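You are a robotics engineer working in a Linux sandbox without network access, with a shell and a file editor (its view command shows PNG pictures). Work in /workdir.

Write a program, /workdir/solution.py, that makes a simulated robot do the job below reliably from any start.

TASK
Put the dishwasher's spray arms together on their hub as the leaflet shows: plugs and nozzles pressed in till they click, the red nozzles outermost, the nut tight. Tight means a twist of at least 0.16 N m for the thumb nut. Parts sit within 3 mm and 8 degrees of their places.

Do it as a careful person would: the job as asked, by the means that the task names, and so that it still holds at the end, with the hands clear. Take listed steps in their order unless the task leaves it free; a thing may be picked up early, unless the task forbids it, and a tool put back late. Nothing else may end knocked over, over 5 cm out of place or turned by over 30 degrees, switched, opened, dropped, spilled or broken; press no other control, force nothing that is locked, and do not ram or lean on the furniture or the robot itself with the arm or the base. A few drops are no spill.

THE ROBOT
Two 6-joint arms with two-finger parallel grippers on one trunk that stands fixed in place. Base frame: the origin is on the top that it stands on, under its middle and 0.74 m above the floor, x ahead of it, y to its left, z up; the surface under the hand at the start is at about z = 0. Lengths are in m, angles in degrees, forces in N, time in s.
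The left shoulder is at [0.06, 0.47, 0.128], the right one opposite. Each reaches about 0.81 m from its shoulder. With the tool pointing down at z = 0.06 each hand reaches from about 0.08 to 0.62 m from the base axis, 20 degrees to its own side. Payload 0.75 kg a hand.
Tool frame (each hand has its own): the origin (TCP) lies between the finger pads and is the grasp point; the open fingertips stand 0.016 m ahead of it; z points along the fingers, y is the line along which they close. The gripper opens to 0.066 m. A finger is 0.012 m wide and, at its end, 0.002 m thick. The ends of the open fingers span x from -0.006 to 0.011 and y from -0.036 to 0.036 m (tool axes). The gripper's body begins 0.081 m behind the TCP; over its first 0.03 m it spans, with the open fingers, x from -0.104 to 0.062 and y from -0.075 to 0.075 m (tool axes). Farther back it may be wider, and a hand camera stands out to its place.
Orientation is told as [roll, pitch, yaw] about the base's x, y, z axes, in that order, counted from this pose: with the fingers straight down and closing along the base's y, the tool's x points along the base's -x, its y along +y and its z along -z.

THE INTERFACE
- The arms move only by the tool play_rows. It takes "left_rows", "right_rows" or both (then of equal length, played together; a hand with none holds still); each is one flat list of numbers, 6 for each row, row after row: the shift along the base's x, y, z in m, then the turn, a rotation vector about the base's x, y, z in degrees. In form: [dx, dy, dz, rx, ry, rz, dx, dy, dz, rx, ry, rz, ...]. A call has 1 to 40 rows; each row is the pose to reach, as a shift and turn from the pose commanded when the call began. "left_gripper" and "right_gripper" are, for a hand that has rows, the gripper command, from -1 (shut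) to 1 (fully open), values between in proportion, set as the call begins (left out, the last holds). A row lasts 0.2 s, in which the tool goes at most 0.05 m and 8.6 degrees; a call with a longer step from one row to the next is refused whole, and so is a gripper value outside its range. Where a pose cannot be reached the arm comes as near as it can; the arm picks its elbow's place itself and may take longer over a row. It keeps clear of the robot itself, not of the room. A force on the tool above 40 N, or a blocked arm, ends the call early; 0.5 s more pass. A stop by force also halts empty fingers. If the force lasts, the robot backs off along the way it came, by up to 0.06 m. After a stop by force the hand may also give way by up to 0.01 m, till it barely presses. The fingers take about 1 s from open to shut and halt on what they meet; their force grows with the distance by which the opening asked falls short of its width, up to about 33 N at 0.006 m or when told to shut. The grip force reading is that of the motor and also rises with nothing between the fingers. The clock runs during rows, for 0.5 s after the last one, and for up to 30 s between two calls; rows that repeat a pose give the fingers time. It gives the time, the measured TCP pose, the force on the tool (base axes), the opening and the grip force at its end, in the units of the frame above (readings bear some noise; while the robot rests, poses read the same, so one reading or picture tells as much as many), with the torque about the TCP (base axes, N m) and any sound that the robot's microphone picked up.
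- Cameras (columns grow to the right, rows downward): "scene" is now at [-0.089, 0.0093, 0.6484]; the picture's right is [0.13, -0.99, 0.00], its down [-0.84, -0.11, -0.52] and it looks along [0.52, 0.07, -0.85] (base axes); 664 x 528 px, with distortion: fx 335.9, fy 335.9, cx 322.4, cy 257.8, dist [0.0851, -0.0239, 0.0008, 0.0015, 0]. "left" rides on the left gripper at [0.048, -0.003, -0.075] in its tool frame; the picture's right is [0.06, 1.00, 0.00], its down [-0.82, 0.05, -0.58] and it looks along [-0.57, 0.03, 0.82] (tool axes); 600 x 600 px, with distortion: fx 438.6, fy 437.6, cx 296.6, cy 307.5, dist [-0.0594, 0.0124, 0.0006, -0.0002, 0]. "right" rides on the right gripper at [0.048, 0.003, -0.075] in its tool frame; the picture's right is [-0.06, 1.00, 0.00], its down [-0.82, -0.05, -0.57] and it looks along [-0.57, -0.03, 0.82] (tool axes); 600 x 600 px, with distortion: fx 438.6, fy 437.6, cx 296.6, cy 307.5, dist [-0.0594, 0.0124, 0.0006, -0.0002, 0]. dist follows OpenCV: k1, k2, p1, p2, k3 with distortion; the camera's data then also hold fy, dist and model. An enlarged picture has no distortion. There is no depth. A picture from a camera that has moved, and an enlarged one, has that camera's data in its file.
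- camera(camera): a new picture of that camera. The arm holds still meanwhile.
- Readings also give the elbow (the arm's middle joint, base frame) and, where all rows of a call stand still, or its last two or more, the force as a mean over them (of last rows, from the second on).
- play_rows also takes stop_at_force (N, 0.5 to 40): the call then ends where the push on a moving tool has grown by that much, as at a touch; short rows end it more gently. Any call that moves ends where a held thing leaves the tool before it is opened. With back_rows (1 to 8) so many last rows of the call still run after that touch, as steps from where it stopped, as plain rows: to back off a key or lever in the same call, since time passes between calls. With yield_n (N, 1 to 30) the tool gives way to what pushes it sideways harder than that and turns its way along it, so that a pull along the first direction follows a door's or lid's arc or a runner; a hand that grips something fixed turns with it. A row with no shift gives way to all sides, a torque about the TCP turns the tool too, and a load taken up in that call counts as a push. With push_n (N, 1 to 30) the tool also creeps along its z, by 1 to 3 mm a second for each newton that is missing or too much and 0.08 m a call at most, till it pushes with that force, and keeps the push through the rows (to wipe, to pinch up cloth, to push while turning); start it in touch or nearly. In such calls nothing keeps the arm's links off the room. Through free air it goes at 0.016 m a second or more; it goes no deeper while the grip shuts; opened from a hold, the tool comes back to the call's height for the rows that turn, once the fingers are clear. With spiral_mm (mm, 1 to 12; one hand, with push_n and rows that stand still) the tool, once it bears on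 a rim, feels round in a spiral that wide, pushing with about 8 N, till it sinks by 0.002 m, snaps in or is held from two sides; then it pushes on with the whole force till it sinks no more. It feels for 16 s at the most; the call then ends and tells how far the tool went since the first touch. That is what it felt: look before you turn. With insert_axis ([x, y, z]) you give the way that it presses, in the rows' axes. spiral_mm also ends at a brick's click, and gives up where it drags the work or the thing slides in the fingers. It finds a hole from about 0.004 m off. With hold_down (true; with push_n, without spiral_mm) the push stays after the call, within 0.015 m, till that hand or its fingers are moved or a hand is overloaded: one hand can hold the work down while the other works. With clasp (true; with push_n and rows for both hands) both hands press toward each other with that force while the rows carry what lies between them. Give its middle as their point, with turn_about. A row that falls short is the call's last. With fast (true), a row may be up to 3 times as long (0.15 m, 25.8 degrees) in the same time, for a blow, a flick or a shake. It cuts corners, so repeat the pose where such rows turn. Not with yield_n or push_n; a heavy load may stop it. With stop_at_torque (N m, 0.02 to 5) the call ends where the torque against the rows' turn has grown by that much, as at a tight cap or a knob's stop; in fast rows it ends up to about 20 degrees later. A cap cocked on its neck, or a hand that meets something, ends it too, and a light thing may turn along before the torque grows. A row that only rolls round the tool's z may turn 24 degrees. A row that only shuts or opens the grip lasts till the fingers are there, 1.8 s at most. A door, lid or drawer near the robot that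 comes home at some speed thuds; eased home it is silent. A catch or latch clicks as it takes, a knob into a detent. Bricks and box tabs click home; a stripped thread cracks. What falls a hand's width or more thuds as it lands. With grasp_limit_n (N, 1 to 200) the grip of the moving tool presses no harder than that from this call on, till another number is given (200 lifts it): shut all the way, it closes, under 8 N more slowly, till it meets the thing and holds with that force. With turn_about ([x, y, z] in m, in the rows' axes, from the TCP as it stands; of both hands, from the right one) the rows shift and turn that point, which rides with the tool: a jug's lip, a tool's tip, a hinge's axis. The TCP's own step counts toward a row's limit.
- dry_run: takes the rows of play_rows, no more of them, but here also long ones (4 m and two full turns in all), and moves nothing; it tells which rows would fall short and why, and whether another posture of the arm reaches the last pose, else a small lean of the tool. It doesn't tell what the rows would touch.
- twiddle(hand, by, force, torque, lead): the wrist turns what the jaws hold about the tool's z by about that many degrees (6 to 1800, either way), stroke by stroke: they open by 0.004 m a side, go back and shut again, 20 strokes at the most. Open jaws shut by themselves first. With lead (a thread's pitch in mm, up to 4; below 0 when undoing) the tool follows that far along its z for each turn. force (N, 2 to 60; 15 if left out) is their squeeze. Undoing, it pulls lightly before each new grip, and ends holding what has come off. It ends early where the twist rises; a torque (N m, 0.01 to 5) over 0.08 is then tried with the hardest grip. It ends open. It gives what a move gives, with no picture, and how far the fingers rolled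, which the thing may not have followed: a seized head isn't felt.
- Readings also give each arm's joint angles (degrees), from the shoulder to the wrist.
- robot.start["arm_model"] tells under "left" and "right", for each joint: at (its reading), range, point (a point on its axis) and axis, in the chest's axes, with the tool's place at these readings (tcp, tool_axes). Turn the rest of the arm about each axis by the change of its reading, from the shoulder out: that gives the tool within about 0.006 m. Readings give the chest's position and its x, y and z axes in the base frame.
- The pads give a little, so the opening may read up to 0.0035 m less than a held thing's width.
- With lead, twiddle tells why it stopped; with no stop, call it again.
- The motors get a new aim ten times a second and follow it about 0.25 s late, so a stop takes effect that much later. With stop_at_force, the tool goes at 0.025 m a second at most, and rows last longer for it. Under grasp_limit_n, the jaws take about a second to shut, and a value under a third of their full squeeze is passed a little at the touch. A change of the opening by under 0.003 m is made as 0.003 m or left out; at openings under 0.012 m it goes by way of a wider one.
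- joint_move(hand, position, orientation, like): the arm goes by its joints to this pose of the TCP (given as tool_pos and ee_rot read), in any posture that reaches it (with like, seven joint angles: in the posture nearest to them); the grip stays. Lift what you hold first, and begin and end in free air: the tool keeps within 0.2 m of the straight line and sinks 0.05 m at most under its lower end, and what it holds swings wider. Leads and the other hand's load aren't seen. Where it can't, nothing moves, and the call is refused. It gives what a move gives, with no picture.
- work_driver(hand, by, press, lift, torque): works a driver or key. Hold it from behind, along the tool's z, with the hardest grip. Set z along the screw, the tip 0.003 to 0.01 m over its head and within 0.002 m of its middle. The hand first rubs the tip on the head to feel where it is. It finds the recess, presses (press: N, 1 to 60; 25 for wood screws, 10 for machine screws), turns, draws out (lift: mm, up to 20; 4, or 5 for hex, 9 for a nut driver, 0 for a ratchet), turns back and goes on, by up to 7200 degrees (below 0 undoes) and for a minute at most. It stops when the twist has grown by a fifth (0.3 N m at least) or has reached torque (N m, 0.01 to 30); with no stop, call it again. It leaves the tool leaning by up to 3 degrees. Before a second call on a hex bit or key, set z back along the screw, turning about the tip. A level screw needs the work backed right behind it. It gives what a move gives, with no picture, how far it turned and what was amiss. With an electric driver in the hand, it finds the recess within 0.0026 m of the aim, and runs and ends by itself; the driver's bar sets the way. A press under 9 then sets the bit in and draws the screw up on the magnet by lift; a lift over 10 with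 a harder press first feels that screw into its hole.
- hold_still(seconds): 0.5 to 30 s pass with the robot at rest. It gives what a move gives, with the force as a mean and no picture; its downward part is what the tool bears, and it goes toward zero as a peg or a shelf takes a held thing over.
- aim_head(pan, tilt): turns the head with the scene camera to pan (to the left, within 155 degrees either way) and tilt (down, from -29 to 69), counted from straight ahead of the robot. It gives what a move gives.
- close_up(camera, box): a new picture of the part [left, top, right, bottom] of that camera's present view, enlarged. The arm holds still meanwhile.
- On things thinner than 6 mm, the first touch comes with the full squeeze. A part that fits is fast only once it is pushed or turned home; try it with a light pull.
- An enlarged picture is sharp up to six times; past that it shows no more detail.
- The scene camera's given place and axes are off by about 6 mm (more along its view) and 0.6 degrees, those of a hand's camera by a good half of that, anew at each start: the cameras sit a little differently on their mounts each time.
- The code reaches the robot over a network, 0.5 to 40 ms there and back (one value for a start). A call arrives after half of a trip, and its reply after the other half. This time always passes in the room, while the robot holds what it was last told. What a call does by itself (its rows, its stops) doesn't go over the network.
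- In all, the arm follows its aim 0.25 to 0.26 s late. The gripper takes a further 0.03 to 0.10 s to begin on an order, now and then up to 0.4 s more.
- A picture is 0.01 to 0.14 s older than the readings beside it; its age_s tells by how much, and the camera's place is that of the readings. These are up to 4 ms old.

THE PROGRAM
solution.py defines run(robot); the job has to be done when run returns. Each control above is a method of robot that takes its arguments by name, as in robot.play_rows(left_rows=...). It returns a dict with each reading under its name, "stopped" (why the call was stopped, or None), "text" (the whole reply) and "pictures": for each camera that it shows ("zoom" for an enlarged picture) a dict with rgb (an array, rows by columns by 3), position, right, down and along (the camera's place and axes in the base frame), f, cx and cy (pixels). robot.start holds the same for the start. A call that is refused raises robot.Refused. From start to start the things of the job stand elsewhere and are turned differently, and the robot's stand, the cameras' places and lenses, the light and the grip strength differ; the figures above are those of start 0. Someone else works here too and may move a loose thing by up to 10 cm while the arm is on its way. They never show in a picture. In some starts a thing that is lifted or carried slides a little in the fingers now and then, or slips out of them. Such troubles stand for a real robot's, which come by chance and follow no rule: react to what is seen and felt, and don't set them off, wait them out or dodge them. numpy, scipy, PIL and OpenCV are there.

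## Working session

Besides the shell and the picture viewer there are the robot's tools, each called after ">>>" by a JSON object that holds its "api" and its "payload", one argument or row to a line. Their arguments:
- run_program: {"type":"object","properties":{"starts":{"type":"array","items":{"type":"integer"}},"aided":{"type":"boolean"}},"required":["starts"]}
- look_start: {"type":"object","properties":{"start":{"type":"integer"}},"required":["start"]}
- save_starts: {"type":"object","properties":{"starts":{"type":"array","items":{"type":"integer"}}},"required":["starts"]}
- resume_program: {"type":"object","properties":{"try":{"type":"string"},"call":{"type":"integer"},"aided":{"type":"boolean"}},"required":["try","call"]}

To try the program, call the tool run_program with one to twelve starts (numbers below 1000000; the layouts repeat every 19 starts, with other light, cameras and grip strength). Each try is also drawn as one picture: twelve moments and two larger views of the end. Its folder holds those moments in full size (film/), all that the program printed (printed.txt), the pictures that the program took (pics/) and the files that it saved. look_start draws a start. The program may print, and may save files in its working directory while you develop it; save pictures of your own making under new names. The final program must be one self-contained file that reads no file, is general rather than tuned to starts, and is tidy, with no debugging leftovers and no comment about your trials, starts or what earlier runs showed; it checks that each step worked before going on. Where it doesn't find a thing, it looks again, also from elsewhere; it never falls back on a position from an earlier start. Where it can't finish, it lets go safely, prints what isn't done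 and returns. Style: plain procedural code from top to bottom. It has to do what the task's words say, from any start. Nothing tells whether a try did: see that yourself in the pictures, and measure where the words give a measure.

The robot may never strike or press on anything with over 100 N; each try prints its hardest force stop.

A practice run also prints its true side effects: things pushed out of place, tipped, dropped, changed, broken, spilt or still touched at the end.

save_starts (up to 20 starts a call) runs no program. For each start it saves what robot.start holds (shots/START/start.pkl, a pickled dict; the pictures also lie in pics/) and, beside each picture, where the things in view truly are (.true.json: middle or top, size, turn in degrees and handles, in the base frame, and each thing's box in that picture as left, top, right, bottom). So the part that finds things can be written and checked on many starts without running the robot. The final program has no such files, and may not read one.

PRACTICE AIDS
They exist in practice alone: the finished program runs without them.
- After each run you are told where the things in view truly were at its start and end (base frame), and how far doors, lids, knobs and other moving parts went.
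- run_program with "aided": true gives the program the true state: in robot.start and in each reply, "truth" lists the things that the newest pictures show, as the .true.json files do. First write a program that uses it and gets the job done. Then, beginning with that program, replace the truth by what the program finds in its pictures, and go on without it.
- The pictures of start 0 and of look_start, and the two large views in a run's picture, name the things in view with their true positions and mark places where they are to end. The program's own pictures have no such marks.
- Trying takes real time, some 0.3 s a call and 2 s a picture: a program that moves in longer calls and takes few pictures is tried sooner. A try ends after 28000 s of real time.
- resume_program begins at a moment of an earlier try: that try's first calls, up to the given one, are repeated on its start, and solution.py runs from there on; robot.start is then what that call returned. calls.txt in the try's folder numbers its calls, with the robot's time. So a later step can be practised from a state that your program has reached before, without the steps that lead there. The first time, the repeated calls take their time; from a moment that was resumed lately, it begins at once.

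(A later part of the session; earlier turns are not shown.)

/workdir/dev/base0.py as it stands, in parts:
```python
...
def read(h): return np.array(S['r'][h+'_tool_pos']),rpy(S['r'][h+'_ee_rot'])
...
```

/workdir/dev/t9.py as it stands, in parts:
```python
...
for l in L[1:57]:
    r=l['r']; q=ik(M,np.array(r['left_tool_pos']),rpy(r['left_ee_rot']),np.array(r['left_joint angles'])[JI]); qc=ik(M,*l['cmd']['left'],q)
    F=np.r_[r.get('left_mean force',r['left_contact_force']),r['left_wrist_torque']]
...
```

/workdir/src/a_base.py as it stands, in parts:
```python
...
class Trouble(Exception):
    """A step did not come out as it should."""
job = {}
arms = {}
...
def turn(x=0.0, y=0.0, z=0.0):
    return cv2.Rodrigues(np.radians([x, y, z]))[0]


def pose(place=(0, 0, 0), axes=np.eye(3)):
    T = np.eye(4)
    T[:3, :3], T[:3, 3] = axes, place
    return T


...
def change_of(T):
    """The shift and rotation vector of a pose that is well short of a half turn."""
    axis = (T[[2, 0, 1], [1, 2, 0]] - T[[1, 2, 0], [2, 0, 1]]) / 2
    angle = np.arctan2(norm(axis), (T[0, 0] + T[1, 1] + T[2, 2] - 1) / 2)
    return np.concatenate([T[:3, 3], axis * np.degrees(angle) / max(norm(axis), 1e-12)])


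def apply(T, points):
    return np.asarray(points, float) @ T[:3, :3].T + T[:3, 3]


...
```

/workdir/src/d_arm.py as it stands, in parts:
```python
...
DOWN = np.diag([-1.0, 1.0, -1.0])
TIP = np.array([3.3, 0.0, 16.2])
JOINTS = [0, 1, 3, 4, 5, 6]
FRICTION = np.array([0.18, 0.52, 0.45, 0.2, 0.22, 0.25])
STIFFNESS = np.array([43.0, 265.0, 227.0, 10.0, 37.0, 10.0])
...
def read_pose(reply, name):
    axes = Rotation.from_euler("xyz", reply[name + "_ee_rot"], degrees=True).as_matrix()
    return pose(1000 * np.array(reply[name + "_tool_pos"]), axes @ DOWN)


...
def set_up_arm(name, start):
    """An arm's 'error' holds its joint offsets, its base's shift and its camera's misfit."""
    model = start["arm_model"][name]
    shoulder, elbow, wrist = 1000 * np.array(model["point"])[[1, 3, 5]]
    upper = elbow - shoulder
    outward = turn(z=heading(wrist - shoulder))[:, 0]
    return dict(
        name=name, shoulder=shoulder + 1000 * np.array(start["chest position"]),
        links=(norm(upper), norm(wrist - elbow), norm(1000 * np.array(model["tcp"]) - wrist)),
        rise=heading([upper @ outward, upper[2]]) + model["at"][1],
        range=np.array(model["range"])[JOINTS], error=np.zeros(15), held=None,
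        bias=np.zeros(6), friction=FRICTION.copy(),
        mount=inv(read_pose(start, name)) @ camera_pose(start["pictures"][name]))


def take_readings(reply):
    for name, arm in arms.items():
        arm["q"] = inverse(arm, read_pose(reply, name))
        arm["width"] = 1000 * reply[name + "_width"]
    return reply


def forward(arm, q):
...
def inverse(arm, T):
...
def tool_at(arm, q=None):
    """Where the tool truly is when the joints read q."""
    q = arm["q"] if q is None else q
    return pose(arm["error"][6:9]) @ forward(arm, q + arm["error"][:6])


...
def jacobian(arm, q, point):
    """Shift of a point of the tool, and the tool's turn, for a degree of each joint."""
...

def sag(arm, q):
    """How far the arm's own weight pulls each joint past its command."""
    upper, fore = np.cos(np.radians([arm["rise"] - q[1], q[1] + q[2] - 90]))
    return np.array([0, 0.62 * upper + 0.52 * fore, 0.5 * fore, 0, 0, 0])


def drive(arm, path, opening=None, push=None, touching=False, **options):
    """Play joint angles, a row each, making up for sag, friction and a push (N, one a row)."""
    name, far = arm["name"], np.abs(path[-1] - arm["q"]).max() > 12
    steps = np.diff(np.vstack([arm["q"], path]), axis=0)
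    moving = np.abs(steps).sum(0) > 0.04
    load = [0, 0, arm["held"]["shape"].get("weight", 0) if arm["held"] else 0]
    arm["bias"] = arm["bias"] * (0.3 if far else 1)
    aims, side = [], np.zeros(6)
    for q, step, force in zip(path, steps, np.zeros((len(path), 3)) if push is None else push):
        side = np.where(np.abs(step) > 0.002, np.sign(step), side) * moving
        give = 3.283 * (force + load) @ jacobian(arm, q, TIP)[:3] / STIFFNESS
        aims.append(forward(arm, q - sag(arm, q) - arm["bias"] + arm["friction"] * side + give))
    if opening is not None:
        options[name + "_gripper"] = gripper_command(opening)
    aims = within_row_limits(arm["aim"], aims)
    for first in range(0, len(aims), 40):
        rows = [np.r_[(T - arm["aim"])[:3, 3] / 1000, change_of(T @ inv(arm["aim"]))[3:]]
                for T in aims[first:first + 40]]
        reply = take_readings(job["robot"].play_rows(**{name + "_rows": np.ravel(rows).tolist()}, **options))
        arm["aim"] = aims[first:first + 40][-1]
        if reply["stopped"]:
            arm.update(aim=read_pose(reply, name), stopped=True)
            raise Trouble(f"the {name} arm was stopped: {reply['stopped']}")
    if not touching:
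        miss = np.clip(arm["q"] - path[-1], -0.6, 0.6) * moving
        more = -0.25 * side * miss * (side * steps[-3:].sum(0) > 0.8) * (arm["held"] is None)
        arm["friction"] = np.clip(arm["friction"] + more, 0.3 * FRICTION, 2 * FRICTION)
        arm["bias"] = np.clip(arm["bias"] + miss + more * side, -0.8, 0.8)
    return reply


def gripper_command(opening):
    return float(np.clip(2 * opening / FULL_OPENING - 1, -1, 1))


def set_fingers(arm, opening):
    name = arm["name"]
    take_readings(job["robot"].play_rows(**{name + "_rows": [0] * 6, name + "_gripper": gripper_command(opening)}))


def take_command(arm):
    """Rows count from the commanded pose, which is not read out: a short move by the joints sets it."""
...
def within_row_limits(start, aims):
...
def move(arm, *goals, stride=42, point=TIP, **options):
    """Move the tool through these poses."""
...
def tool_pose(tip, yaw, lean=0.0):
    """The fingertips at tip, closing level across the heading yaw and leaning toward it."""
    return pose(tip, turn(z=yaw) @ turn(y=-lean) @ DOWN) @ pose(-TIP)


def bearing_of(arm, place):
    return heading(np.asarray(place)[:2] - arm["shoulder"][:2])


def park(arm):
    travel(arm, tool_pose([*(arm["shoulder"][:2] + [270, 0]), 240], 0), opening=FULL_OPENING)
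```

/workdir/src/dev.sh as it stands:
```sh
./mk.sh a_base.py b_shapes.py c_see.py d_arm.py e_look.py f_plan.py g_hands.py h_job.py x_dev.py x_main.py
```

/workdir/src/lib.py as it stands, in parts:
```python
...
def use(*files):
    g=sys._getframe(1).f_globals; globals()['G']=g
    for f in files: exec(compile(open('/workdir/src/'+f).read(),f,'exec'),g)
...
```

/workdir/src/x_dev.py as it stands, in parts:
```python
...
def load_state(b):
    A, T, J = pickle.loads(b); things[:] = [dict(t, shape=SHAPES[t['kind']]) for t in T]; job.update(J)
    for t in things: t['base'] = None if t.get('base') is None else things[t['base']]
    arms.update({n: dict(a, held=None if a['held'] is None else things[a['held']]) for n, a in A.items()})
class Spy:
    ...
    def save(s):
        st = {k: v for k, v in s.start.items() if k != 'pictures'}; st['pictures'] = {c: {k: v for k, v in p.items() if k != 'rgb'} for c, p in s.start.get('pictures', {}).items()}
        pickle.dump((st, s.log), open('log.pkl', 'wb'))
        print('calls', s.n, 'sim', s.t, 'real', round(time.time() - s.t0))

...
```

```bash
cd /workdir/src; cp d_arm.py /workdir/dev/d_arm_old.py; python3 - <<'E'
s=open('d_arm.py').read()
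a=s.index('def sag(arm, q):'); b=s.index('def gripper_command')
s=s[:a]+'''def sag(arm, q):
    """How far the arm's own weight pulls each joint past its command."""
    upper, fore = np.cos(np.radians([arm["rise"] - q[1], q[1] + q[2] - 90]))
    sideways = np.sin(np.radians(q[3])) * np.sin(np.radians(q[4])) * fore
    return np.array([0, 0.65 * upper + 0.54 * fore, 0.06 * upper + 0.5 * fore, -0.73 * sideways, 0, 0])


def learn_slack(arm, offset, side, travelled):
    """Update each joint's bias and friction from where it came to rest beside its command."""
    for joint in np.flatnonzero(side):
        doubt, ways = arm["slack_doubt"][joint], np.array([1, -side[joint]])
        gain = doubt @ ways / (ways @ doubt @ ways + (0.1 + min(0.01 * travelled, 0.15)) ** 2)
        arm["slack"][joint] += gain * np.clip(offset[joint] - ways @ arm["slack"][joint], -0.5, 0.5)
        doubt -= np.outer(gain, ways @ doubt)
    arm["slack"][:, 1] = np.clip(arm["slack"][:, 1], 0.1 * FRICTION, 2 * FRICTION)


def drive(arm, path, opening=None, push=None, touching=False, **options):
    """Play joint angles, a row each, making up for sag, friction and a push (N, one a row)."""
    name, start = arm["name"], arm["q"]
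    steps = np.diff(np.vstack([start, path]), axis=0)
    travelled = np.abs(path[-1] - start).max()
    arm["slack"][:, 0] *= np.exp(-travelled / 40)
    arm["slack_doubt"] += np.diag([min(0.02 + 0.005 * travelled, 0.2), 0.01]) ** 2
    bias, friction = arm["slack"].T
    load = [0, 0, arm["held"]["shape"].get("weight", 0) if arm["held"] else 0]
    commands, side = [], np.zeros(6)
    for q, step, force in zip(path, steps, np.zeros((len(path), 3)) if push is None else push):
        side = np.where(np.abs(step) > 0.002, np.sign(step), side) * (np.abs(steps).sum(0) > 0.04)
        give = 3.283 * (force + load) @ jacobian(arm, q, TIP)[:3] / STIFFNESS - sag(arm, q)
        commands.append(q + give - bias + friction * side)
    last = commands[-1]
    v = job.get("variant", 0)
    if v in (1, 2): commands += [last] * v + [last - friction * side]
    if v == 3: commands += [last - friction * side * k for k in (0, 2, 2, 0.3, 0.3, 1.4, 1.4, 1)]
    if opening is not None:
        options[name + "_gripper"] = gripper_command(opening)
    aims = within_row_limits(arm["aim"], [forward(arm, q) for q in commands])
    for first in range(0, len(aims), 40):
        rows = [np.r_[(T - arm["aim"])[:3, 3] / 1000, change_of(T @ inv(arm["aim"]))[3:]]
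                for T in aims[first:first + 40]]
        reply = take_readings(job["robot"].play_rows(**{name + "_rows": np.ravel(rows).tolist()}, **options))
        arm["aim"] = aims[first:first + 40][-1]
        if reply["stopped"]:
            arm["stopped"] = True
            raise Trouble(f"the {name} arm was stopped: {reply['stopped']}")
    if not touching:
        if np.abs(arm["q"] - path[-1]).max() > 3:
            arm["stopped"] = True
            raise Trouble(f"the {name} arm did not get to where it was sent")
        slipped = np.sign(arm["q"] - start) * (np.abs(arm["q"] - start) > 0.06)
        learn_slack(arm, arm["q"] - last + give, np.where(side, side, slipped), travelled)
    return reply


'''+s[b:]
s=s.replace('''        bias=np.zeros(6), friction=FRICTION.copy(),
''','''        slack=np.c_[np.zeros(6), FRICTION], slack_doubt=np.tile(np.diag([0.15, 0.13]) ** 2, (6, 1, 1)),
''')
open('d_arm.py','w').write(s)
E
cat > x_e2.py <<'E'
def run(robot):
    robot = Spy(robot); job['robot'] = robot
    arms.update({name: set_up_arm(name, robot.start) for name in ("left", "right")}); take_readings(robot.start)
    for arm in arms.values(): take_command(arm); park(arm)
    arm = arms['right']; rng = np.random.default_rng(1); R = []
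    for rep in range(3):
        for v in (0, 1, 2, 3):
            job['variant'] = v
            p = np.array([300, -60, 200]) + rng.uniform(-60, 60, 3) * [1, 1, 0]
            move(arm, tool_pose(p, bearing_of(arm, p) + rng.uniform(-60, 60), rng.uniform(5, 20)))
            for k in range(6):
                d = np.zeros(6); d[3:5] = rng.uniform(0.1, 0.6, 2) * rng.choice([-1, 1], 2); q = arm['q'] + d
                drive(arm, [arm['q'] + 0.75 * d, q]); miss = arm['q'] - q; q1 = arm['q']
                if k % 2: set_fingers(arm, 30 + 10 * (k % 4))
                else: drive(arm, [q1 + np.array([0, s * (1 if k != 2 else -1), 0, 0, 0, 0]) for s in (0.3, 0.8, 1.1, 1.2)])
                R.append((v, k, d, miss, arm['q'] - q1, arm['slack'].copy()))
    pickle.dump(R, open('e2.pkl', 'wb'))
    for v in range(4):
        f = lambda i, ks: np.sqrt(np.mean([r[i] ** 2 for r in R if r[0] == v and r[1] in ks], 0))
        print(v, 'miss', f(3, (1, 2, 3, 4, 5)), 'fingers', f(4, (1, 3, 5)), 'j1', f(4, (0, 2, 4)))
    print(arm['slack'].T); robot.save()
E
./mk.sh a_base.py b_shapes.py c_see.py d_arm.py x_dev.py x_e2.py
python3 - <<'E'
import sys; sys.path.insert(0,'/workdir/src')
from lib import *
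use('a_base.py','b_shapes.py','c_see.py','d_arm.py','x_dev.py')
st,L=load('013_start0'); load_state(L[10]['state']); A=dict(arms['left'],error=np.zeros(15))
for q in ([10,10,90,30,60,0],[10,30,90,-20,40,0]):
    q=np.array(q,float); print(-0.42*(jacobian(A,q,np.array([0,0,100.]))[2]-jacobian(A,q,np.zeros(3))[2]),sag(A,q))
E
```

```text
[-0.    0.27  0.27 -0.31  0.2  -0.  ] [ 0.    0.77  0.51 -0.31  0.    0.  ]
[-0.    0.26  0.26  0.14  0.22 -0.  ] [0.   0.9  0.47 0.14 0.   0.  ]
```

>>> {"api": "run_program", "payload": {
  "starts": [0,6,13]
}}

```text
start 0: the program ran to its end; ended at 263 s after 160 calls; force stops 0; side effects: none; picture: runs/014_start0/film.png
truly, at the start (base frame, m): spray arm hub middle [0.319, 0.113, 0.073], turned -174.0 degrees; bearing ring middle [0.259, 0.286, 0.01], turned -92.0 degrees; wide wash arm middle [0.335, 0.447, 0.019], turned -2.0 degrees; spacer bush middle [0.398, 0.28, 0.015], turned 166.0 degrees; narrow rinse arm middle [0.332, 0.362, 0.016], turned -2.0 degrees; flush plug middle [0.438, -0.138, 0.017], turned -84.0 degrees; flush plug middle [0.446, -0.218, 0.017], turned -84.0 degrees; white nozzle middle [0.254, -0.157, 0.018], turned -84.0 degrees; white nozzle middle [0.262, -0.237, 0.018], turned -84.0 degrees; white nozzle middle [0.36, -0.307, 0.018], turned -84.0 degrees; white nozzle middle [0.344, -0.148, 0.018], turned -84.0 degrees; red nozzle middle [0.261, -0.369, 0.014], turned -179.0 degrees; red nozzle middle [0.352, -0.228, 0.018], turned -84.0 degrees; thumb nut middle [0.455, -0.297, 0.015], turned -84.0 degrees; nozzle tray middle [0.362, -0.231, 0.007], turned -84.0 degrees; spray arm tray middle [0.332, 0.372, 0.006], turned -92.0 degrees
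truly, at the end (base frame, m): spray arm hub middle [0.319, 0.113, 0.073], turned -174.0 degrees; bearing ring middle [0.259, 0.286, 0.01], turned -92.0 degrees; wide wash arm middle [0.335, 0.447, 0.019], turned -2.0 degrees; spacer bush middle [0.398, 0.28, 0.015], turned 166.0 degrees; narrow rinse arm middle [0.332, 0.362, 0.016], turned -2.0 degrees; flush plug middle [0.438, -0.138, 0.017], turned -84.0 degrees; flush plug middle [0.446, -0.218, 0.017], turned -84.0 degrees; white nozzle middle [0.254, -0.157, 0.018], turned -84.0 degrees; white nozzle middle [0.262, -0.237, 0.018], turned -84.0 degrees; white nozzle middle [0.36, -0.307, 0.018], turned -84.0 degrees; white nozzle middle [0.344, -0.148, 0.018], turned -84.0 degrees; red nozzle middle [0.261, -0.369, 0.014], turned -179.0 degrees; red nozzle middle [0.352, -0.228, 0.018], turned -84.0 degrees; thumb nut middle [0.455, -0.297, 0.015], turned -84.0 degrees; nozzle tray middle [0.362, -0.231, 0.007], turned -84.0 degrees; spray arm tray middle [0.332, 0.372, 0.006], turned -92.0 degrees
0 miss [0.03 0.06 0.17 0.17 0.25 0.08] fingers [0.03 0.03 0.06 0.13 0.27 0.03] j1 [0.03 1.03 0.21 0.09 0.21 0.05]
1 miss [0.03 0.12 0.32 0.15 0.28 0.05] fingers [0.01 0.07 0.13 0.05 0.11 0.04] j1 [0.04 0.98 0.38 0.09 0.26 0.06]
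2 miss [0.03 0.04 0.06 0.18 0.15 0.08] fingers [0.02 0.03 0.06 0.12 0.06 0.05] j1 [0.04 0.95 0.08 0.05 0.16 0.07]
3 miss [0.02 0.06 0.12 0.15 0.21 0.04] fingers [0.01 0.04 0.06 0.06 0.16 0.01] j1 [0.03 0.96 0.19 0.06 0.21 0.06]
[[ 0.05  0.07 -0.02  0.06  0.09  0.05]
 [ 0.08  0.55  0.05  0.19  0.07  0.03]]
calls 160 sim 263.4 real 193

start 6: the program ran to its end; ended at 259 s after 160 calls; force stops 0; side effects: none; picture: runs/014_start6/film.png
truly, at the start (base frame, m): spray arm hub middle [0.27, -0.067, 0.073], turned 130.0 degrees; bearing ring middle [0.244, 0.135, 0.01], turned -94.0 degrees; wide wash arm middle [0.324, 0.293, 0.019], turned -4.0 degrees; spacer bush middle [0.438, 0.125, 0.015], turned 120.0 degrees; narrow rinse arm middle [0.319, 0.209, 0.016], turned -4.0 degrees; flush plug middle [0.419, -0.274, 0.017], turned -81.0 degrees; flush plug middle [0.433, -0.353, 0.017], turned -81.0 degrees; white nozzle middle [0.237, -0.305, 0.018], turned -81.0 degrees; white nozzle middle [0.25, -0.383, 0.018], turned -81.0 degrees; white nozzle middle [0.352, -0.448, 0.018], turned -81.0 degrees; white nozzle middle [0.326, -0.29, 0.018], turned -81.0 degrees; red nozzle middle [0.248, -0.508, 0.014], turned -162.0 degrees; red nozzle middle [0.339, -0.369, 0.018], turned -81.0 degrees; thumb nut middle [0.446, -0.432, 0.015], turned -81.0 degrees; nozzle tray middle [0.35, -0.372, 0.007], turned -81.0 degrees; blue t-shirt middle [0.478, -0.657, 0.049], its own corners (two of the hem, then the upper outer ends) [[0.596, -0.66, 0.007], [0.453, -0.671, 0.006], [0.593, -0.592, 0.006], [0.551, -0.721, 0.006]], the middle of its top edge [0.341, -0.634, 0.009], 12% lying open
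truly, at the end (base frame, m): spray arm hub middle [0.27, -0.067, 0.073], turned 130.0 degrees; bearing ring middle [0.244, 0.135, 0.01], turned -94.0 degrees; wide wash arm middle [0.324, 0.293, 0.019], turned -4.0 degrees; spacer bush middle [0.438, 0.125, 0.015], turned 120.0 degrees; narrow rinse arm middle [0.319, 0.209, 0.016], turned -4.0 degrees; flush plug middle [0.419, -0.274, 0.017], turned -81.0 degrees; flush plug middle [0.433, -0.353, 0.017], turned -81.0 degrees; white nozzle middle [0.237, -0.305, 0.018], turned -81.0 degrees; white nozzle middle [0.25, -0.383, 0.018], turned -81.0 degrees; white nozzle middle [0.352, -0.448, 0.018], turned -81.0 degrees; white nozzle middle [0.326, -0.29, 0.018], turned -81.0 degrees; red nozzle middle [0.248, -0.508, 0.014], turned -162.0 degrees; red nozzle middle [0.339, -0.369, 0.018], turned -81.0 degrees; thumb nut middle [0.446, -0.432, 0.015], turned -81.0 degrees; nozzle tray middle [0.35, -0.372, 0.007], turned -81.0 degrees; spray arm tray middle [0.319, 0.219, 0.006], turned -94.0 degrees
0 miss [0.04 0.06 0.12 0.17 0.26 0.07] fingers [0.02 0.07 0.26 0.11 0.3  0.03] j1 [0.05 0.91 0.25 0.06 0.24 0.09]
1 miss [0.03 0.09 0.53 0.17 0.42 0.05] fingers [0.02 0.06 0.36 0.11 0.34 0.03] j1 [0.02 0.95 0.36 0.06 0.26 0.04]
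2 miss [0.02 0.05 0.12 0.12 0.23 0.06] fingers [0.02 0.03 0.07 0.05 0.09 0.03] j1 [0.03 0.97 0.13 0.07 0.22 0.06]
3 miss [0.04 0.04 0.13 0.11 0.18 0.08] fingers [0.04 0.03 0.22 0.11 0.27 0.04] j1 [0.04 1.06 0.27 0.04 0.26 0.09]
[[ 0.03  0.03 -0.05 -0.03  0.05  0.2 ]
 [ 0.09  0.57  0.05  0.15  0.06  0.03]]
calls 160 sim 258.6 real 192

start 13: the program ran to its end; ended at 266 s after 160 calls; force stops 0; side effects: none; picture: runs/014_start13/film.png
truly, at the start (base frame, m): spray arm hub middle [0.309, 0.037, 0.073], turned -87.0 degrees; bearing ring middle [0.27, 0.243, 0.01], turned -87.0 degrees; wide wash arm middle [0.333, 0.409, 0.019], turned 3.0 degrees; spacer bush middle [0.391, 0.267, 0.015], turned 19.0 degrees; narrow rinse arm middle [0.337, 0.324, 0.016], turned 3.0 degrees; flush plug middle [0.43, -0.168, 0.017], turned -79.0 degrees; flush plug middle [0.446, -0.247, 0.017], turned -79.0 degrees; white nozzle middle [0.248, -0.205, 0.018], turned -79.0 degrees; white nozzle middle [0.264, -0.284, 0.018], turned -79.0 degrees; white nozzle middle [0.368, -0.344, 0.018], turned -79.0 degrees; white nozzle middle [0.337, -0.187, 0.018], turned -79.0 degrees; red nozzle middle [0.235, -0.383, 0.014], turned 84.0 degrees; red nozzle middle [0.353, -0.266, 0.018], turned -79.0 degrees; thumb nut middle [0.462, -0.325, 0.015], turned -79.0 degrees; nozzle tray middle [0.363, -0.269, 0.007], turned -79.0 degrees; spray arm tray middle [0.336, 0.334, 0.006], turned -87.0 degrees
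truly, at the end (base frame, m): spray arm hub middle [0.309, 0.037, 0.073], turned -87.0 degrees; bearing ring middle [0.27, 0.243, 0.01], turned -87.0 degrees; wide wash arm middle [0.333, 0.409, 0.019], turned 3.0 degrees; spacer bush middle [0.391, 0.267, 0.015], turned 19.0 degrees; narrow rinse arm middle [0.337, 0.324, 0.016], turned 3.0 degrees; flush plug middle [0.43, -0.168, 0.017], turned -79.0 degrees; flush plug middle [0.446, -0.247, 0.017], turned -79.0 degrees; white nozzle middle [0.248, -0.205, 0.018], turned -79.0 degrees; white nozzle middle [0.264, -0.284, 0.018], turned -79.0 degrees; white nozzle middle [0.368, -0.344, 0.018], turned -79.0 degrees; white nozzle middle [0.337, -0.187, 0.018], turned -79.0 degrees; red nozzle middle [0.235, -0.383, 0.014], turned 84.0 degrees; red nozzle middle [0.353, -0.266, 0.018], turned -79.0 degrees; thumb nut middle [0.462, -0.325, 0.015], turned -79.0 degrees; nozzle tray middle [0.363, -0.269, 0.007], turned -79.0 degrees; spray arm tray middle [0.336, 0.334, 0.006], turned -87.0 degrees
0 miss [0.04 0.06 0.16 0.11 0.24 0.09] fingers [0.02 0.06 0.14 0.04 0.23 0.02] j1 [0.05 0.82 0.15 0.09 0.07 0.05]
1 miss [0.03 0.06 0.29 0.16 0.28 0.05] fingers [0.02 0.05 0.12 0.09 0.23 0.03] j1 [0.03 0.86 0.37 0.13 0.32 0.04]
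2 miss [0.04 0.05 0.09 0.16 0.18 0.07] fingers [0.02 0.04 0.07 0.14 0.1  0.04] j1 [0.04 0.89 0.1  0.08 0.18 0.07]
3 miss [0.04 0.05 0.11 0.11 0.19 0.03] fingers [0.01 0.02 0.03 0.03 0.05 0.01] j1 [0.02 0.89 0.18 0.08 0.22 0.04]
[[-0.02 -0.21 -0.08 -0.07  0.08  0.02]
 [ 0.02  0.55  0.05  0.19  0.08  0.03]]
calls 160 sim 266.1 real 195
```

```bash
cd /workdir; cat > /tmp/t.py <<'E'
import sys; sys.path.insert(0,'/workdir/src')
from lib import *
use('a_base.py','b_shapes.py','c_see.py','d_arm.py','x_dev.py')
import lib
st0,L0=load('013_start0'); A=pickle.loads(L0[10]['state'])[0]
run='014_start6'; st,L=load(run); arm=set_up_arm('right',dict(st,pictures={'right':dict(st['pictures']['right'])}))
aim=None; prev=st
for l in L[:62]:
    r=l['reply']
    if l['call']=='joint_move' and l['kw']['hand']=='right': aim=pose(1000*np.array(l['kw']['position']),Rotation.from_euler('xyz',l['kw']['orientation'],degrees=True).as_matrix()@DOWN)
    if 'right_rows' in l['kw']:
        R=np.reshape(l['kw']['right_rows'],(-1,6)); Ts=[pose(aim[:3,3]+1000*x[:3],turn(*x[3:])@aim[:3,:3]) for x in R]; Q=np.array([inverse(arm,T) for T in Ts]); aim=Ts[-1]
        q=inverse(arm,read_pose(r,'right')); Q=Q+sag(arm,q)
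        print(l['n'],'g' if 'right_gripper' in l['kw'] else ' ','j2',Q[-3:,2],'->',q[2].round(2),'  j4',Q[-3:,4],'->',q[4].round(2),'  j3',Q[-3:,3],'->',q[3].round(2))
E
python3 /tmp/t.py
```

```text
4 g j2 [ 96.96 100.93 102.1 ] -> 101.6   j4 [97.27 94.89 94.2 ] -> 94.46   j3 [-0.15 -0.19 -0.2 ] -> -0.1
5   j2 [49.11 45.8  44.74] -> 45.88   j4 [95.81 96.84 97.18] -> 96.57   j3 [-7.97 -8.24 -8.33] -> -8.06
6   j2 [45.67 45.67] -> 45.85   j4 [96.07 95.94] -> 96.3   j3 [-8.51 -8.59] -> -8.56
7   j2 [45.64 45.64 45.64] -> 46.15   j4 [96.32 96.32 96.32] -> 95.76   j3 [-8.47 -8.47 -8.47] -> -8.58
8   j2 [45.67 45.67] -> 46.11   j4 [96.3  96.33] -> 95.96   j3 [-8.05 -7.95] -> -8.11
9 g j2 [45.66] -> 45.36   j4 [96.33] -> 96.53   j3 [-7.95] -> -7.99
10   j2 [44.88 44.88] -> 45.03   j4 [97.12 97.19] -> 96.94   j3 [-8.36 -8.45] -> -8.1
11   j2 [44.78 44.78 44.78] -> 44.36   j4 [97.04 97.04 97.04] -> 97.23   j3 [-8.12 -8.12 -8.12] -> -8.22
12   j2 [44.23 44.23] -> 44.21   j4 [96.83 96.75] -> 96.61   j3 [-7.85 -7.78] -> -7.98
13 g j2 [44.23] -> 44.35   j4 [96.75] -> 96.84   j3 [-7.78] -> -7.92
14   j2 [44.29 44.29] -> 44.13   j4 [96.66 96.61] -> 97.06   j3 [-7.51 -7.43] -> -7.61
15   j2 [44.13 44.13 44.13] -> 44.14   j4 [97.05 97.05 97.05] -> 97.02   j3 [-7.58 -7.58 -7.58] -> -7.6
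16   j2 [44.14 44.14] -> 44.17   j4 [96.67 96.61] -> 96.59   j3 [-8.07 -8.19] -> -8.01
17 g j2 [44.14] -> 44.26   j4 [96.61] -> 96.5   j3 [-8.19] -> -8.1
18   j2 [33.26 33.26 33.35] -> 32.13   j4 [98.58 98.58 98.43] -> 99.48   j3 [-0.68 -0.68 -0.84] -> -0.78
19   j2 [32.33 32.33 32.33] -> 31.79   j4 [100.01 100.01  99.88] -> 100.24   j3 [-1.13 -1.13 -0.98] -> -1.05
20   j2 [32.26 32.26 32.26] -> 31.59   j4 [99.94 99.94 99.94] -> 100.52   j3 [-1.01 -1.01 -1.01] -> -1.03
21   j2 [32.17 32.17 32.17] -> 32.03   j4 [100.6  100.6  100.48] -> 100.59   j3 [-1.31 -1.31 -1.15] -> -1.29
22 g j2 [32.17] -> 31.98   j4 [100.48] -> 100.62   j3 [-1.15] -> -1.29
23   j2 [32.35 32.35 32.35] -> 32.82   j4 [99.61 99.61 99.73] -> 99.32   j3 [-1.77 -1.77 -1.62] -> -1.65
24   j2 [33.05 33.05 33.05] -> 31.8   j4 [99.16 99.16 99.16] -> 99.99   j3 [-1.59 -1.59 -1.59] -> -1.67
25   j2 [32.13 32.13 32.13] -> 31.25   j4 [99.38 99.38 99.4 ] -> 100.16   j3 [-2.13 -2.13 -1.98] -> -1.7
26 g j2 [32.13] -> 32.07   j4 [99.4] -> 99.29   j3 [-1.98] -> -1.7
27   j2 [32.51 32.51 32.51] -> 33.72   j4 [99.53 99.53 99.44] -> 98.65   j3 [-2.32 -2.32 -2.15] -> -2.21
28   j2 [34.03 34.03 34.03] -> 33.47   j4 [98.38 98.38 98.38] -> 98.79   j3 [-2.22 -2.22 -2.22] -> -2.31
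29   j2 [33.83 33.83 33.83] -> 33.8   j4 [99.1  99.1  98.99] -> 99.18   j3 [-1.89 -1.89 -2.04] -> -2.16
30 g j2 [33.83] -> 34.49   j4 [98.99] -> 98.63   j3 [-2.04] -> -2.23
31   j2 [65.21 65.21 65.16] -> 64.94   j4 [82.71 82.71 82.83] -> 82.69   j3 [-10.69 -10.69 -10.52] -> -10.67
32   j2 [65.09 65.09 65.09] -> 65.33   j4 [82.99 82.99 82.87] -> 82.62   j3 [ -9.94  -9.94 -10.11] -> -10.19
33   j2 [65.19 65.19 65.19] -> 65.35   j4 [82.78 82.78 82.78] -> 82.94   j3 [-10.11 -10.11 -10.11] -> -10.23
34   j2 [65.21 65.21 65.21] -> 65.36   j4 [83.18 83.18 83.07] -> 83.21   j3 [-10.52 -10.52 -10.36] -> -10.39
35 g j2 [65.21] -> 65.32   j4 [83.07] -> 83.23   j3 [-10.36] -> -10.39
36   j2 [65.18 65.18 65.18] -> 65.19   j4 [82.54 82.54 82.65] -> 82.93   j3 [-11.03 -11.03 -10.86] -> -10.99
37   j2 [65.14 65.14 65.14] -> 65.14   j4 [82.81 82.81 82.81] -> 82.78   j3 [-10.92 -10.92 -10.92] -> -11.08
38   j2 [65.08 65.08 65.08] -> 65.12   j4 [82.95 82.95 82.83] -> 82.8   j3 [-10.56 -10.56 -10.71] -> -10.93
39 g j2 [65.08] -> 65.12   j4 [82.83] -> 82.88   j3 [-10.71] -> -10.86
40   j2 [65.06 65.06 65.06] -> 65.02   j4 [82.2  82.2  82.33] -> 82.31   j3 [-10.08 -10.08 -10.25] -> -10.21
41   j2 [65.02 65.02 65.02] -> 64.9   j4 [82.29 82.29 82.29] -> 82.27   j3 [-10.1 -10.1 -10.1] -> -10.17
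42   j2 [64.93 64.93 64.93] -> 64.89   j4 [82.79 82.79 82.67] -> 82.51   j3 [-9.71 -9.71 -9.85] -> -10.11
43 g j2 [64.93] -> 64.99   j4 [82.67] -> 82.41   j3 [-9.85] -> -10.04
44   j2 [69.46 69.46 69.48] -> 69.72   j4 [85.89 85.89 85.95] -> 85.99   j3 [-8.77 -8.77 -8.71] -> -8.72
45   j2 [69.69 69.69 69.69] -> 69.67   j4 [86.05 86.05 86.1 ] -> 86.04   j3 [-8.95 -8.95 -9.02] -> -9.14
46   j2 [69.65 69.65 69.65] -> 69.92   j4 [86.06 86.06 86.06] -> 86.18   j3 [-9.03 -9.03 -9.03] -> -9.13
47   j2 [69.79 69.79 69.79] -> 69.86   j4 [86.6  86.6  86.65] -> 86.49   j3 [-9.53 -9.53 -9.59] -> -9.46
48 g j2 [69.79] -> 69.89   j4 [86.65] -> 86.48   j3 [-9.59] -> -9.46
49   j2 [69.76 69.76 69.76] -> 70.03   j4 [86.65 86.65 86.71] -> 86.3   j3 [-9.07 -9.07 -9.  ] -> -9.13
50   j2 [69.85 69.85 69.85] -> 69.94   j4 [86.39 86.39 86.39] -> 86.49   j3 [-9.07 -9.07 -9.07] -> -9.22
51   j2 [69.79 69.79 69.79] -> 69.84   j4 [86.06 86.06 86.  ] -> 86.05   j3 [-9.25 -9.25 -9.31] -> -9.47
52 g j2 [69.79] -> 69.79   j4 [86.] -> 86.09   j3 [-9.32] -> -9.19
53   j2 [69.68 69.68 69.68] -> 69.84   j4 [85.97 85.97 85.91] -> 85.89   j3 [-9.51 -9.51 -9.58] -> -9.56
54   j2 [69.74 69.74 69.74] -> 69.81   j4 [85.89 85.89 85.89] -> 85.95   j3 [-9.47 -9.47 -9.47] -> -9.56
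55   j2 [69.71 69.71 69.71] -> 69.79   j4 [85.53 85.53 85.47] -> 85.57   j3 [-9.28 -9.28 -9.21] -> -9.23
56 g j2 [69.71] -> 69.79   j4 [85.47] -> 85.53   j3 [-9.21] -> -9.18
57   j2 [82.29 83.15 83.4 ] -> 82.77   j4 [82.85 82.76 82.74] -> 83.07   j3 [0.36 1.1  1.32] -> 1.05
58   j2 [82.95 82.95] -> 82.88   j4 [83.35 83.42] -> 83.19   j3 [0.63 0.53] -> 0.74
59   j2 [82.95 82.95 82.94] -> 82.83   j4 [83.22 83.22 83.22] -> 83.26   j3 [0.72 0.72 0.72] -> 0.84
60   j2 [82.89 82.89] -> 82.91   j4 [83.59 83.67] -> 83.3   j3 [1.19 1.29] -> 0.92
61 g j2 [82.89] -> 82.91   j4 [83.67] -> 83.3   j3 [1.29] -> 0.92
62   j2 [82.92 82.92] -> 82.83   j4 [82.81 82.68] -> 83.02   j3 [0.43 0.33] -> 0.47
```

```bash
cd /workdir; cat > /tmp/t.py <<'E'
import sys; sys.path.insert(0,'/workdir/src')
from lib import *
use('a_base.py','b_shapes.py','c_see.py','d_arm.py','x_dev.py')
np.set_printoptions(precision=3)
for run in ('014_start6','014_start0','013_start0','013_start8'):
  st,L=load(run)
  for name in ('left','right'):
    arm=set_up_arm(name,st); R=[l['reply'] for l in L[5:] if name+'_tool_pos' in l['reply']]
    Q=np.array([inverse(arm,read_pose(r,name)) for r in R]); Jr=np.array([r[name+'_joint angles'] for r in R])[:,JOINTS]
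    sg=np.sign(np.round((Q*Jr).sum(0))); 
    P=np.array([r[name+'_tool_pos']+r[name+'_ee_rot'] for r in R])*[1000,1000,1000,1,1,1]
    if Q.std(0).max()<1: print(run,name,'still: pose sd',P.std(0),'joint sd',Jr.std(0),'Q sd',Q.std(0)); continue
    d=Q-Jr*sg; E=np.array([np.r_[(forward(arm,j*sg)-read_pose(r,name))[:3,3],change_of(forward(arm,j*sg)@inv(read_pose(r,name)))[3:]] for j,r in zip(Jr,R)])
    print(run,name,sg,'mean',d.mean(0),'sd',d.std(0),'pose err',E.mean(0),E.std(0), arm['links'],arm['rise'])
print(st['arm_model']['right'])
E
python3 /tmp/t.py
```

```text
014_start6 left still: pose sd [0.358 0.059 0.438 0.034 0.113 0.05 ] joint sd [0.    0.13  0.05  0.033 0.023 0.   ] Q sd [0.017 0.131 0.048 0.035 0.046 0.051]
014_start6 right [-1.  1.  1. -1.  1. -1.] mean [ 0.023 -0.014  0.033 -0.006 -0.05  -0.039] sd [0.031 0.048 0.078 0.053 0.069 0.051] pose err [-0.179  0.038  0.03  -0.034  0.007  0.06 ] [0.207 0.189 0.317 0.051 0.056 0.052] (np.float64(305.90040862999837), np.float64(300.01894940153363), np.float64(199.81846761498298)) 78.77635538665693
014_start0 left still: pose sd [0.475 0.244 0.381 0.    0.075 0.023] joint sd [0.03  0.132 0.05  0.    0.    0.014] Q sd [0.052 0.127 0.055 0.    0.02  0.056]
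014_start0 right [-1.  1.  1. -1.  1. -1.] mean [ 0.013 -0.034  0.055 -0.006 -0.062 -0.043] sd [0.032 0.058 0.101 0.055 0.073 0.043] pose err [-0.087  0.033 -0.031 -0.042  0.011  0.055] [0.234 0.217 0.281 0.051 0.054 0.052] (np.float64(305.90526311261794), np.float64(300.03191496905794), np.float64(199.72345881242893)) 78.7762968807242
013_start0 left [1. 1. 1. 1. 1. 1.] mean [ 0.009 -0.004  0.012 -0.003 -0.033  0.052] sd [0.062 0.043 0.055 0.057 0.088 0.071] pose err [-0.115  0.054 -0.026  0.025  0.033 -0.046] [0.234 0.206 0.215 0.045 0.055 0.047] (np.float64(305.92722990933646), np.float64(299.95402981123624), np.float64(199.72773968580327)) 78.77324492279355
013_start0 right [-1.  1.  1. -1.  1. -1.] mean [ 0.008 -0.022  0.04  -0.004 -0.051 -0.031] sd [0.036 0.038 0.053 0.046 0.059 0.049] pose err [-0.02   0.03   0.062 -0.012  0.028  0.04 ] [0.161 0.134 0.308 0.052 0.05  0.049] (np.float64(305.90526311261794), np.float64(300.03191496905794), np.float64(199.72345881242893)) 78.7762968807242
013_start8 left [1. 1. 1. 1. 1. 1.] mean [-0.015 -0.011  0.03   0.001 -0.039  0.016] sd [0.035 0.045 0.046 0.048 0.053 0.05 ] pose err [-0.049 -0.06   0.112  0.001  0.022 -0.032] [0.202 0.159 0.213 0.044 0.064 0.043] (np.float64(305.8532000813462), np.float64(300.04066391074394), np.float64(199.72128078900354)) 78.78148119650548
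013_start8 right [-1.  1.  1. -1.  1. -1.] mean [ 0.001 -0.021  0.029 -1.523 -0.052  1.492] sd [0.035 0.042 0.058 8.22  0.063 8.228] pose err [ 0.019 -0.038 -0.011 -0.036  0.022  0.015] [0.277 0.24  0.263 0.06  0.058 0.044] (np.float64(305.9060803580079), np.float64(300.0365644384031), np.float64(199.81353807988089)) 78.77725567459872
{'at': [19.09, -22.11, 0.0, 102.21, -0.06, 100.57, 18.97], 'range': [[-175.0, 175.0], [-104.0, 70.0], [0.0, 0.0], [2.0, 178.0], [-175.0, 175.0], [-105.0, 126.0], [-175.0, 175.0]], 'point': [[0.06, -0.47, -0.048], [0.06, -0.47, 0.0], [0.06, -0.47, 0.0], [0.0054, -0.4889, 0.3004], [0.1916, -0.4245, 0.3348], [0.2847, -0.3922, 0.352], [0.2836, -0.3927, 0.2472]], 'axis': [[0.0, 0.0, 1.0], [-0.3271, 0.945, 0.0], [0.0, 0.0, 0.0], [-0.3271, 0.945, 0.0], [0.9309, 0.3222, 0.1719], [-0.3269, 0.9451, -0.001], [-0.0108, -0.0047, -0.9999]], 'slides': [False, False, False, False, False, False, False], 'tcp': [0.2826, -0.3932, 0.1522], 'tool_axes': [[-1.0, -0.0012, 0.01], [-0.0012, 1.0, -0.0047], [-0.01, -0.0047, -0.9999]]}
```

```bash
cd /workdir; cat > /tmp/t.py <<'E'
import sys; sys.path.insert(0,'/workdir/src')
from lib import *
use('a_base.py','b_shapes.py','c_see.py','d_arm.py','x_dev.py')
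S={}
for run in ('014_start6','014_start0','014_start13'):
  st,L=load(run); arm=set_up_arm('right',st); R=pickle.load(open(f'/workdir/runs/{run}/e2.pkl','rb'))
  Q=[inverse(arm,read_pose(l['reply'],'right')) for l in L[4:]]; i=0
  for v,k,d,miss,after,sl in R:
    if k==0: i+=1
    q1,q2=Q[i],Q[i+1]; i+=2
    loc=lambda a,b: turn(z=q1[0])@(apply(tool_at(arm,a),TIP)-apply(tool_at(arm,b),TIP))
    S.setdefault((v,'wrist'),[]).append(loc(q1,q1-miss))
    S.setdefault((v,'fing' if k%2 else 'j1'),[]).append(loc(q2,q1+np.array([0,q2[1]-q1[1],0,0,0,0])*(k%2==0)))
    if run=='014_start6' and v==1 and 0: print(q1,S[(v,'wrist')][-1])
for k in sorted(S): print(k,np.sqrt(np.mean(np.square(S[k]),0)),np.abs(S[k]).max(0))
st,L=load('014_start6')
for l in L[17:30]: r=l['reply']; print(l['n'],r['right_joint angles'],r['right_tool_pos'],r['right_ee_rot'],np.reshape(l['kw']['right_rows'],(-1,6))[-1]*[1000,1000,1000,1,1,1])
E
python3 /tmp/t.py
```

```text
(0, 'fing') [0.79 0.34 0.51] [2.49 1.01 2.4 ]
(0, 'j1') [0.51 0.39 1.1 ] [1.24 1.32 3.62]
(0, 'wrist') [0.83 0.57 0.53] [2.08 1.34 1.94]
(1, 'fing') [0.47 0.29 1.32] [1.63 1.11 5.09]
(1, 'j1') [0.55 0.36 1.92] [1.32 0.83 5.29]
(1, 'wrist') [0.72 0.56 1.77] [1.72 1.3  8.85]
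(2, 'fing') [0.28 0.44 0.2 ] [0.72 1.54 0.8 ]
(2, 'j1') [0.58 0.31 0.57] [1.27 0.58 1.11]
(2, 'wrist') [0.67 0.53 0.4 ] [1.54 1.51 1.37]
(3, 'fing') [0.4  0.25 0.72] [1.53 0.65 3.7 ]
(3, 'j1') [0.54 0.32 1.15] [1.48 0.82 2.82]
(3, 'wrist') [0.63 0.52 0.53] [1.74 0.94 2.36]
18 [57.1, 39.2, 0.0, 32.1, 0.8, 99.5, -5.3] [0.3576, -0.0052, 0.2216] [-0.1, -9.2, 62.5] [ 55.76  -4.15   3.71  -0.14   1.55 -54.32]
19 [57.1, 39.2, 0.0, 31.8, 1.1, 100.2, -5.2] [0.3559, -0.0065, 0.223] [0.2, -8.8, 62.5] [-2.05 -2.38  4.09 -0.35  0.36  0.16]
20 [57.1, 40.3, 0.0, 31.5, 1.0, 100.6, -5.2] [0.3567, -0.0058, 0.2141] [0.3, -7.7, 62.4] [  1.15   1.6  -11.16  -0.99   0.68  -0.04]
21 [57.1, 40.4, 0.0, 32.0, 1.3, 100.6, -5.2] [0.3552, -0.0059, 0.2106] [0.6, -7.1, 62.5] [-1.18 -1.36  0.8  -0.25  0.32  0.03]
22 [57.1, 40.4, 0.0, 32.0, 1.3, 100.7, -5.2] [0.3552, -0.0059, 0.2107] [0.6, -7.1, 62.5] [0 0 0 0 0 0]
23 [57.1, 40.4, 0.0, 32.5, 1.6, 99.6, -5.2] [0.3559, -0.0031, 0.2078] [0.9, -7.7, 62.5] [-0.49  2.84  0.31  0.8   0.02  0.19]
24 [57.1, 39.4, 0.0, 32.0, 1.6, 99.9, -5.2] [0.3549, -0.0043, 0.2203] [0.8, -8.8, 62.6] [-0.27 -1.2   7.03  0.8  -0.55 -0.06]
25 [57.1, 39.5, 0.0, 31.2, 1.7, 100.3, -5.2] [0.3549, -0.0041, 0.2244] [0.8, -9.3, 62.5] [-0.53  1.88  1.75  0.48  0.11  0.2 ]
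26 [57.1, 39.6, 0.0, 31.8, 1.7, 99.5, -5.2] [0.3559, -0.0028, 0.2199] [0.8, -9.3, 62.5] [0 0 0 0 0 0]
27 [57.1, 39.6, 0.0, 33.5, 2.3, 98.9, -5.2] [0.3536, -0.0023, 0.2108] [1.4, -8.3, 62.6] [-0.77 -0.3  -2.42 -0.28  0.39  0.04]
28 [57.1, 40.7, 0.0, 33.5, 2.3, 98.8, -5.2] [0.3543, -0.0007, 0.2002] [1.6, -7.2, 62.6] [  0.98   2.78 -19.62  -1.37   0.98   0.04]
29 [57.1, 40.6, 0.0, 33.5, 2.2, 99.4, -5.2] [0.3534, -0.0029, 0.2005] [1.5, -6.7, 62.6] [-0.31 -1.78  0.52 -0.46  0.08 -0.04]
30 [57.1, 40.7, 0.0, 34.4, 2.2, 98.7, -5.2] [0.354, -0.0025, 0.1954] [1.6, -6.4, 62.5] [0 0 0 0 0 0]
```

```bash
cd /workdir; cat > /tmp/t.py <<'E'
import sys; sys.path.insert(0,'/workdir/src')
from lib import *
use('a_base.py','b_shapes.py','c_see.py','d_arm.py','x_dev.py')
rows=[]
for run in ('014_start6','014_start0','014_start13'):
  st,L=load(run); arm=set_up_arm('right',st); aim=None; prev=None
  for l in L:
    r=l['reply']
    if l['call']=='joint_move' and l['kw']['hand']=='right': aim=pose(1000*np.array(l['kw']['position']),Rotation.from_euler('xyz',l['kw']['orientation'],degrees=True).as_matrix()@DOWN)
    if 'right_rows' in l['kw']:
        R=np.reshape(l['kw']['right_rows'],(-1,6)); x=R[-1]; a0=aim; aim=pose(aim[:3,3]+1000*x[:3],turn(*x[3:])@aim[:3,:3])
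        q=np.array(r['right_joint angles'])[JOINTS]*[-1,1,1,-1,1,-1]; c=inverse(arm,aim)
        if c[2]<50 and l['n']>5:
            rows.append((run[-2:],l['n'],c,q-c-sag(arm,q),aim,x,a0,q))
print(len(rows))
y=np.array([r[3] for r in rows]); print(np.corrcoef(y[:,[1,2,4]].T))
for name,f in (('abs1mm',lambda T,x,a:pose(np.round(T[:3,3]),T[:3,:3])),('row1mm',lambda T,x,a:pose(a[:3,3]+np.round(1000*x[:3]),T[:3,:3])),('rowrot1',lambda T,x,a:pose(T[:3,3],turn(*np.round(x[3:]))@a[:3,:3])),('prev',lambda T,x,a:a)):
    p=np.array([inverse(arm,f(r[4],r[5],r[6]))-r[2] for r in rows]); print(name,p[:,2].std(),np.corrcoef(p[:,2],y[:,2])[0,1],np.corrcoef(p[:,4],y[:,4])[0,1])
for r in rows:
    if 17<r[1]<31: print(r[0],r[1],'cmd',r[2],'res',r[3])
E
python3 /tmp/t.py
```

```text
75
[[ 1.   -0.33  0.27]
 [-0.33  1.   -0.88]
 [ 0.27 -0.88  1.  ]]
abs1mm 0.2780964180835187 0.2027128228422107 0.16983439677359258
row1mm 0.2194458300238755 0.19920456461580327 0.20748509583183883
rowrot1 0.7482128303251901 0.05439904908442388 0.14921238723248312
prev 2.3378040806670564 -0.4003307263863338 -0.11636987668740899
t6 18 cmd [-57.11  38.03  32.83  -0.85  98.43   5.05] res [ 0.01  0.16 -1.25  0.04  1.07  0.25]
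t6 19 cmd [-57.1   38.11  31.81  -0.99  99.88   5.15] res [ 0.    0.08 -0.53 -0.13  0.32  0.05]
t6 20 cmd [-57.08  39.3   31.74  -1.02  99.94   5.13] res [-0.02 -0.02 -0.76  0.01  0.66  0.07]
t6 21 cmd [-57.06  39.24  31.64  -1.17 100.48   5.12] res [-0.04  0.13 -0.17 -0.15  0.12  0.08]
t6 22 cmd [-57.06  39.24  31.64  -1.17 100.48   5.12] res [-0.04  0.13 -0.17 -0.15  0.22  0.08]
t6 23 cmd [-57.09  39.16  31.82  -1.64  99.73   5.15] res [-0.01  0.22  0.15  0.02 -0.13  0.05]
t6 24 cmd [-57.06  38.05  32.53  -1.61  99.16   5.14] res [-0.04  0.33 -1.05 -0.01  0.74  0.06]
t6 25 cmd [-57.07  38.39  31.61  -2.    99.4    5.19] res [-0.03  0.1  -0.93  0.28  0.9   0.01]
t6 26 cmd [-57.07  38.39  31.61  -2.    99.4    5.19] res [-0.03  0.19 -0.33  0.28  0.1   0.01]
t6 27 cmd [-57.06  38.43  31.98  -2.18  99.44   5.18] res [-0.04  0.15  0.99 -0.15 -0.54  0.02]
t6 28 cmd [-57.1   39.65  33.5   -2.25  98.38   5.19] res [-0.    0.02 -0.53 -0.08  0.42  0.01]
t6 29 cmd [-57.09  39.68  33.3   -2.07  98.99   5.19] res [-0.01 -0.11 -0.33 -0.16  0.41  0.01]
t6 30 cmd [-57.09  39.68  33.3   -2.07  98.99   5.19] res [-0.01 -0.01  0.57 -0.16 -0.29  0.01]
t0 18 cmd [-57.09  38.    32.9   -0.85  98.39   5.03] res [-0.01  0.19 -0.82 -0.06  0.61  0.17]
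t0 19 cmd [-57.08  37.97  32.53  -1.05  99.27   5.07] res [-0.02  0.12 -0.15  0.03 -0.17  0.03]
t0 20 cmd [-57.06  39.01  32.5   -1.05  99.16   5.06] res [-0.04  0.47 -1.32  0.03  0.84  0.04]
t0 21 cmd [-57.07  38.89  32.24  -1.19  99.94   5.08] res [-0.03  0.39 -0.66  0.08  0.16  0.02]
t0 22 cmd [-57.07  38.89  32.24  -1.19  99.94   5.08] res [-0.03  0.39 -0.66  0.08  0.16  0.02]
t0 23 cmd [-57.04  38.82  32.27  -1.62  99.25   5.07] res [-0.06  0.46 -0.49  0.1   0.35  0.03]
t0 24 cmd [-57.08  37.68  32.49  -1.56  99.22   5.08] res [-0.02  0.5   0.18  0.14 -0.12  0.02]
t0 25 cmd [-57.07  37.74  33.38  -1.88  98.51   5.1 ] res [-0.03  0.34 -0.1   0.46  0.19  0.  ]
t0 26 cmd [-57.07  37.74  33.38  -1.88  98.51   5.1 ] res [-0.03  0.44 -0.3   0.46  0.29  0.  ]
t0 27 cmd [-57.1   37.87  33.31  -2.02  99.23   5.07] res [-0.    0.21  0.16  0.1  -0.23  0.03]
t0 28 cmd [-57.09  38.79  34.21  -2.05  98.73   5.02] res [-0.01 -0.22 -0.14  0.02  0.17  0.08]
t0 29 cmd [-57.08  38.4   34.39  -1.88  99.32   5.02] res [-0.02  0.07  0.29  0.16 -0.52  0.08]
t0 30 cmd [-57.08  38.4   34.39  -1.88  99.32   5.02] res [-0.02  0.07  0.29  0.26 -0.42  0.08]
13 18 cmd [-57.09  38.11  32.73  -0.86  98.51   5.06] res [-0.01  0.37 -0.75  0.15  0.59  0.04]
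13 19 cmd [-57.09  38.36  32.09  -0.96  99.56   5.05] res [-0.01  0.12 -0.32  0.16  0.44  0.05]
13 20 cmd [-57.08  39.53  32.04  -0.91  99.66   5.05] res [-0.02 -0.65  0.53  0.   -0.16  0.05]
13 21 cmd [-57.07  38.94  32.84  -1.13  99.71   5.06] res [-0.03 -0.06  0.53  0.22 -0.31  0.04]
13 22 cmd [-57.07  38.94  32.84  -1.13  99.71   5.06] res [-0.03 -0.06  0.53  0.22 -0.31  0.04]
13 23 cmd [-57.05  38.85  33.3   -1.45  98.85   5.08] res [-0.05  0.02  0.57  0.34 -0.35  0.02]
13 24 cmd [-57.09  37.63  33.74  -1.24  98.59   5.03] res [-0.01  0.65  0.13 -0.08 -0.19  0.07]
13 25 cmd [-57.08  37.96  33.8   -1.74  98.18   5.03] res [-0.02  0.33 -0.22  0.02  0.02  0.07]
13 26 cmd [-57.08  37.96  33.8   -1.74  98.18   5.03] res [-0.02  0.23 -0.22  0.22  0.02  0.07]
13 27 cmd [-57.07  37.92  33.51  -2.03  98.85   5.01] res [-0.03  0.26 -0.33  0.2   0.35 -0.01]
13 28 cmd [-57.08  39.17  33.26  -1.97  99.15   4.97] res [-0.02 -0.19 -0.39 -0.05  0.55  0.03]
13 29 cmd [-57.08  38.89  32.91  -1.82 100.2    4.95] res [-0.02  0.09  0.17 -0.21 -0.3   0.05]
13 30 cmd [-57.08  38.89  32.91  -1.82 100.2    4.95] res [-0.02  0.09  0.07 -0.11 -0.    0.05]
```

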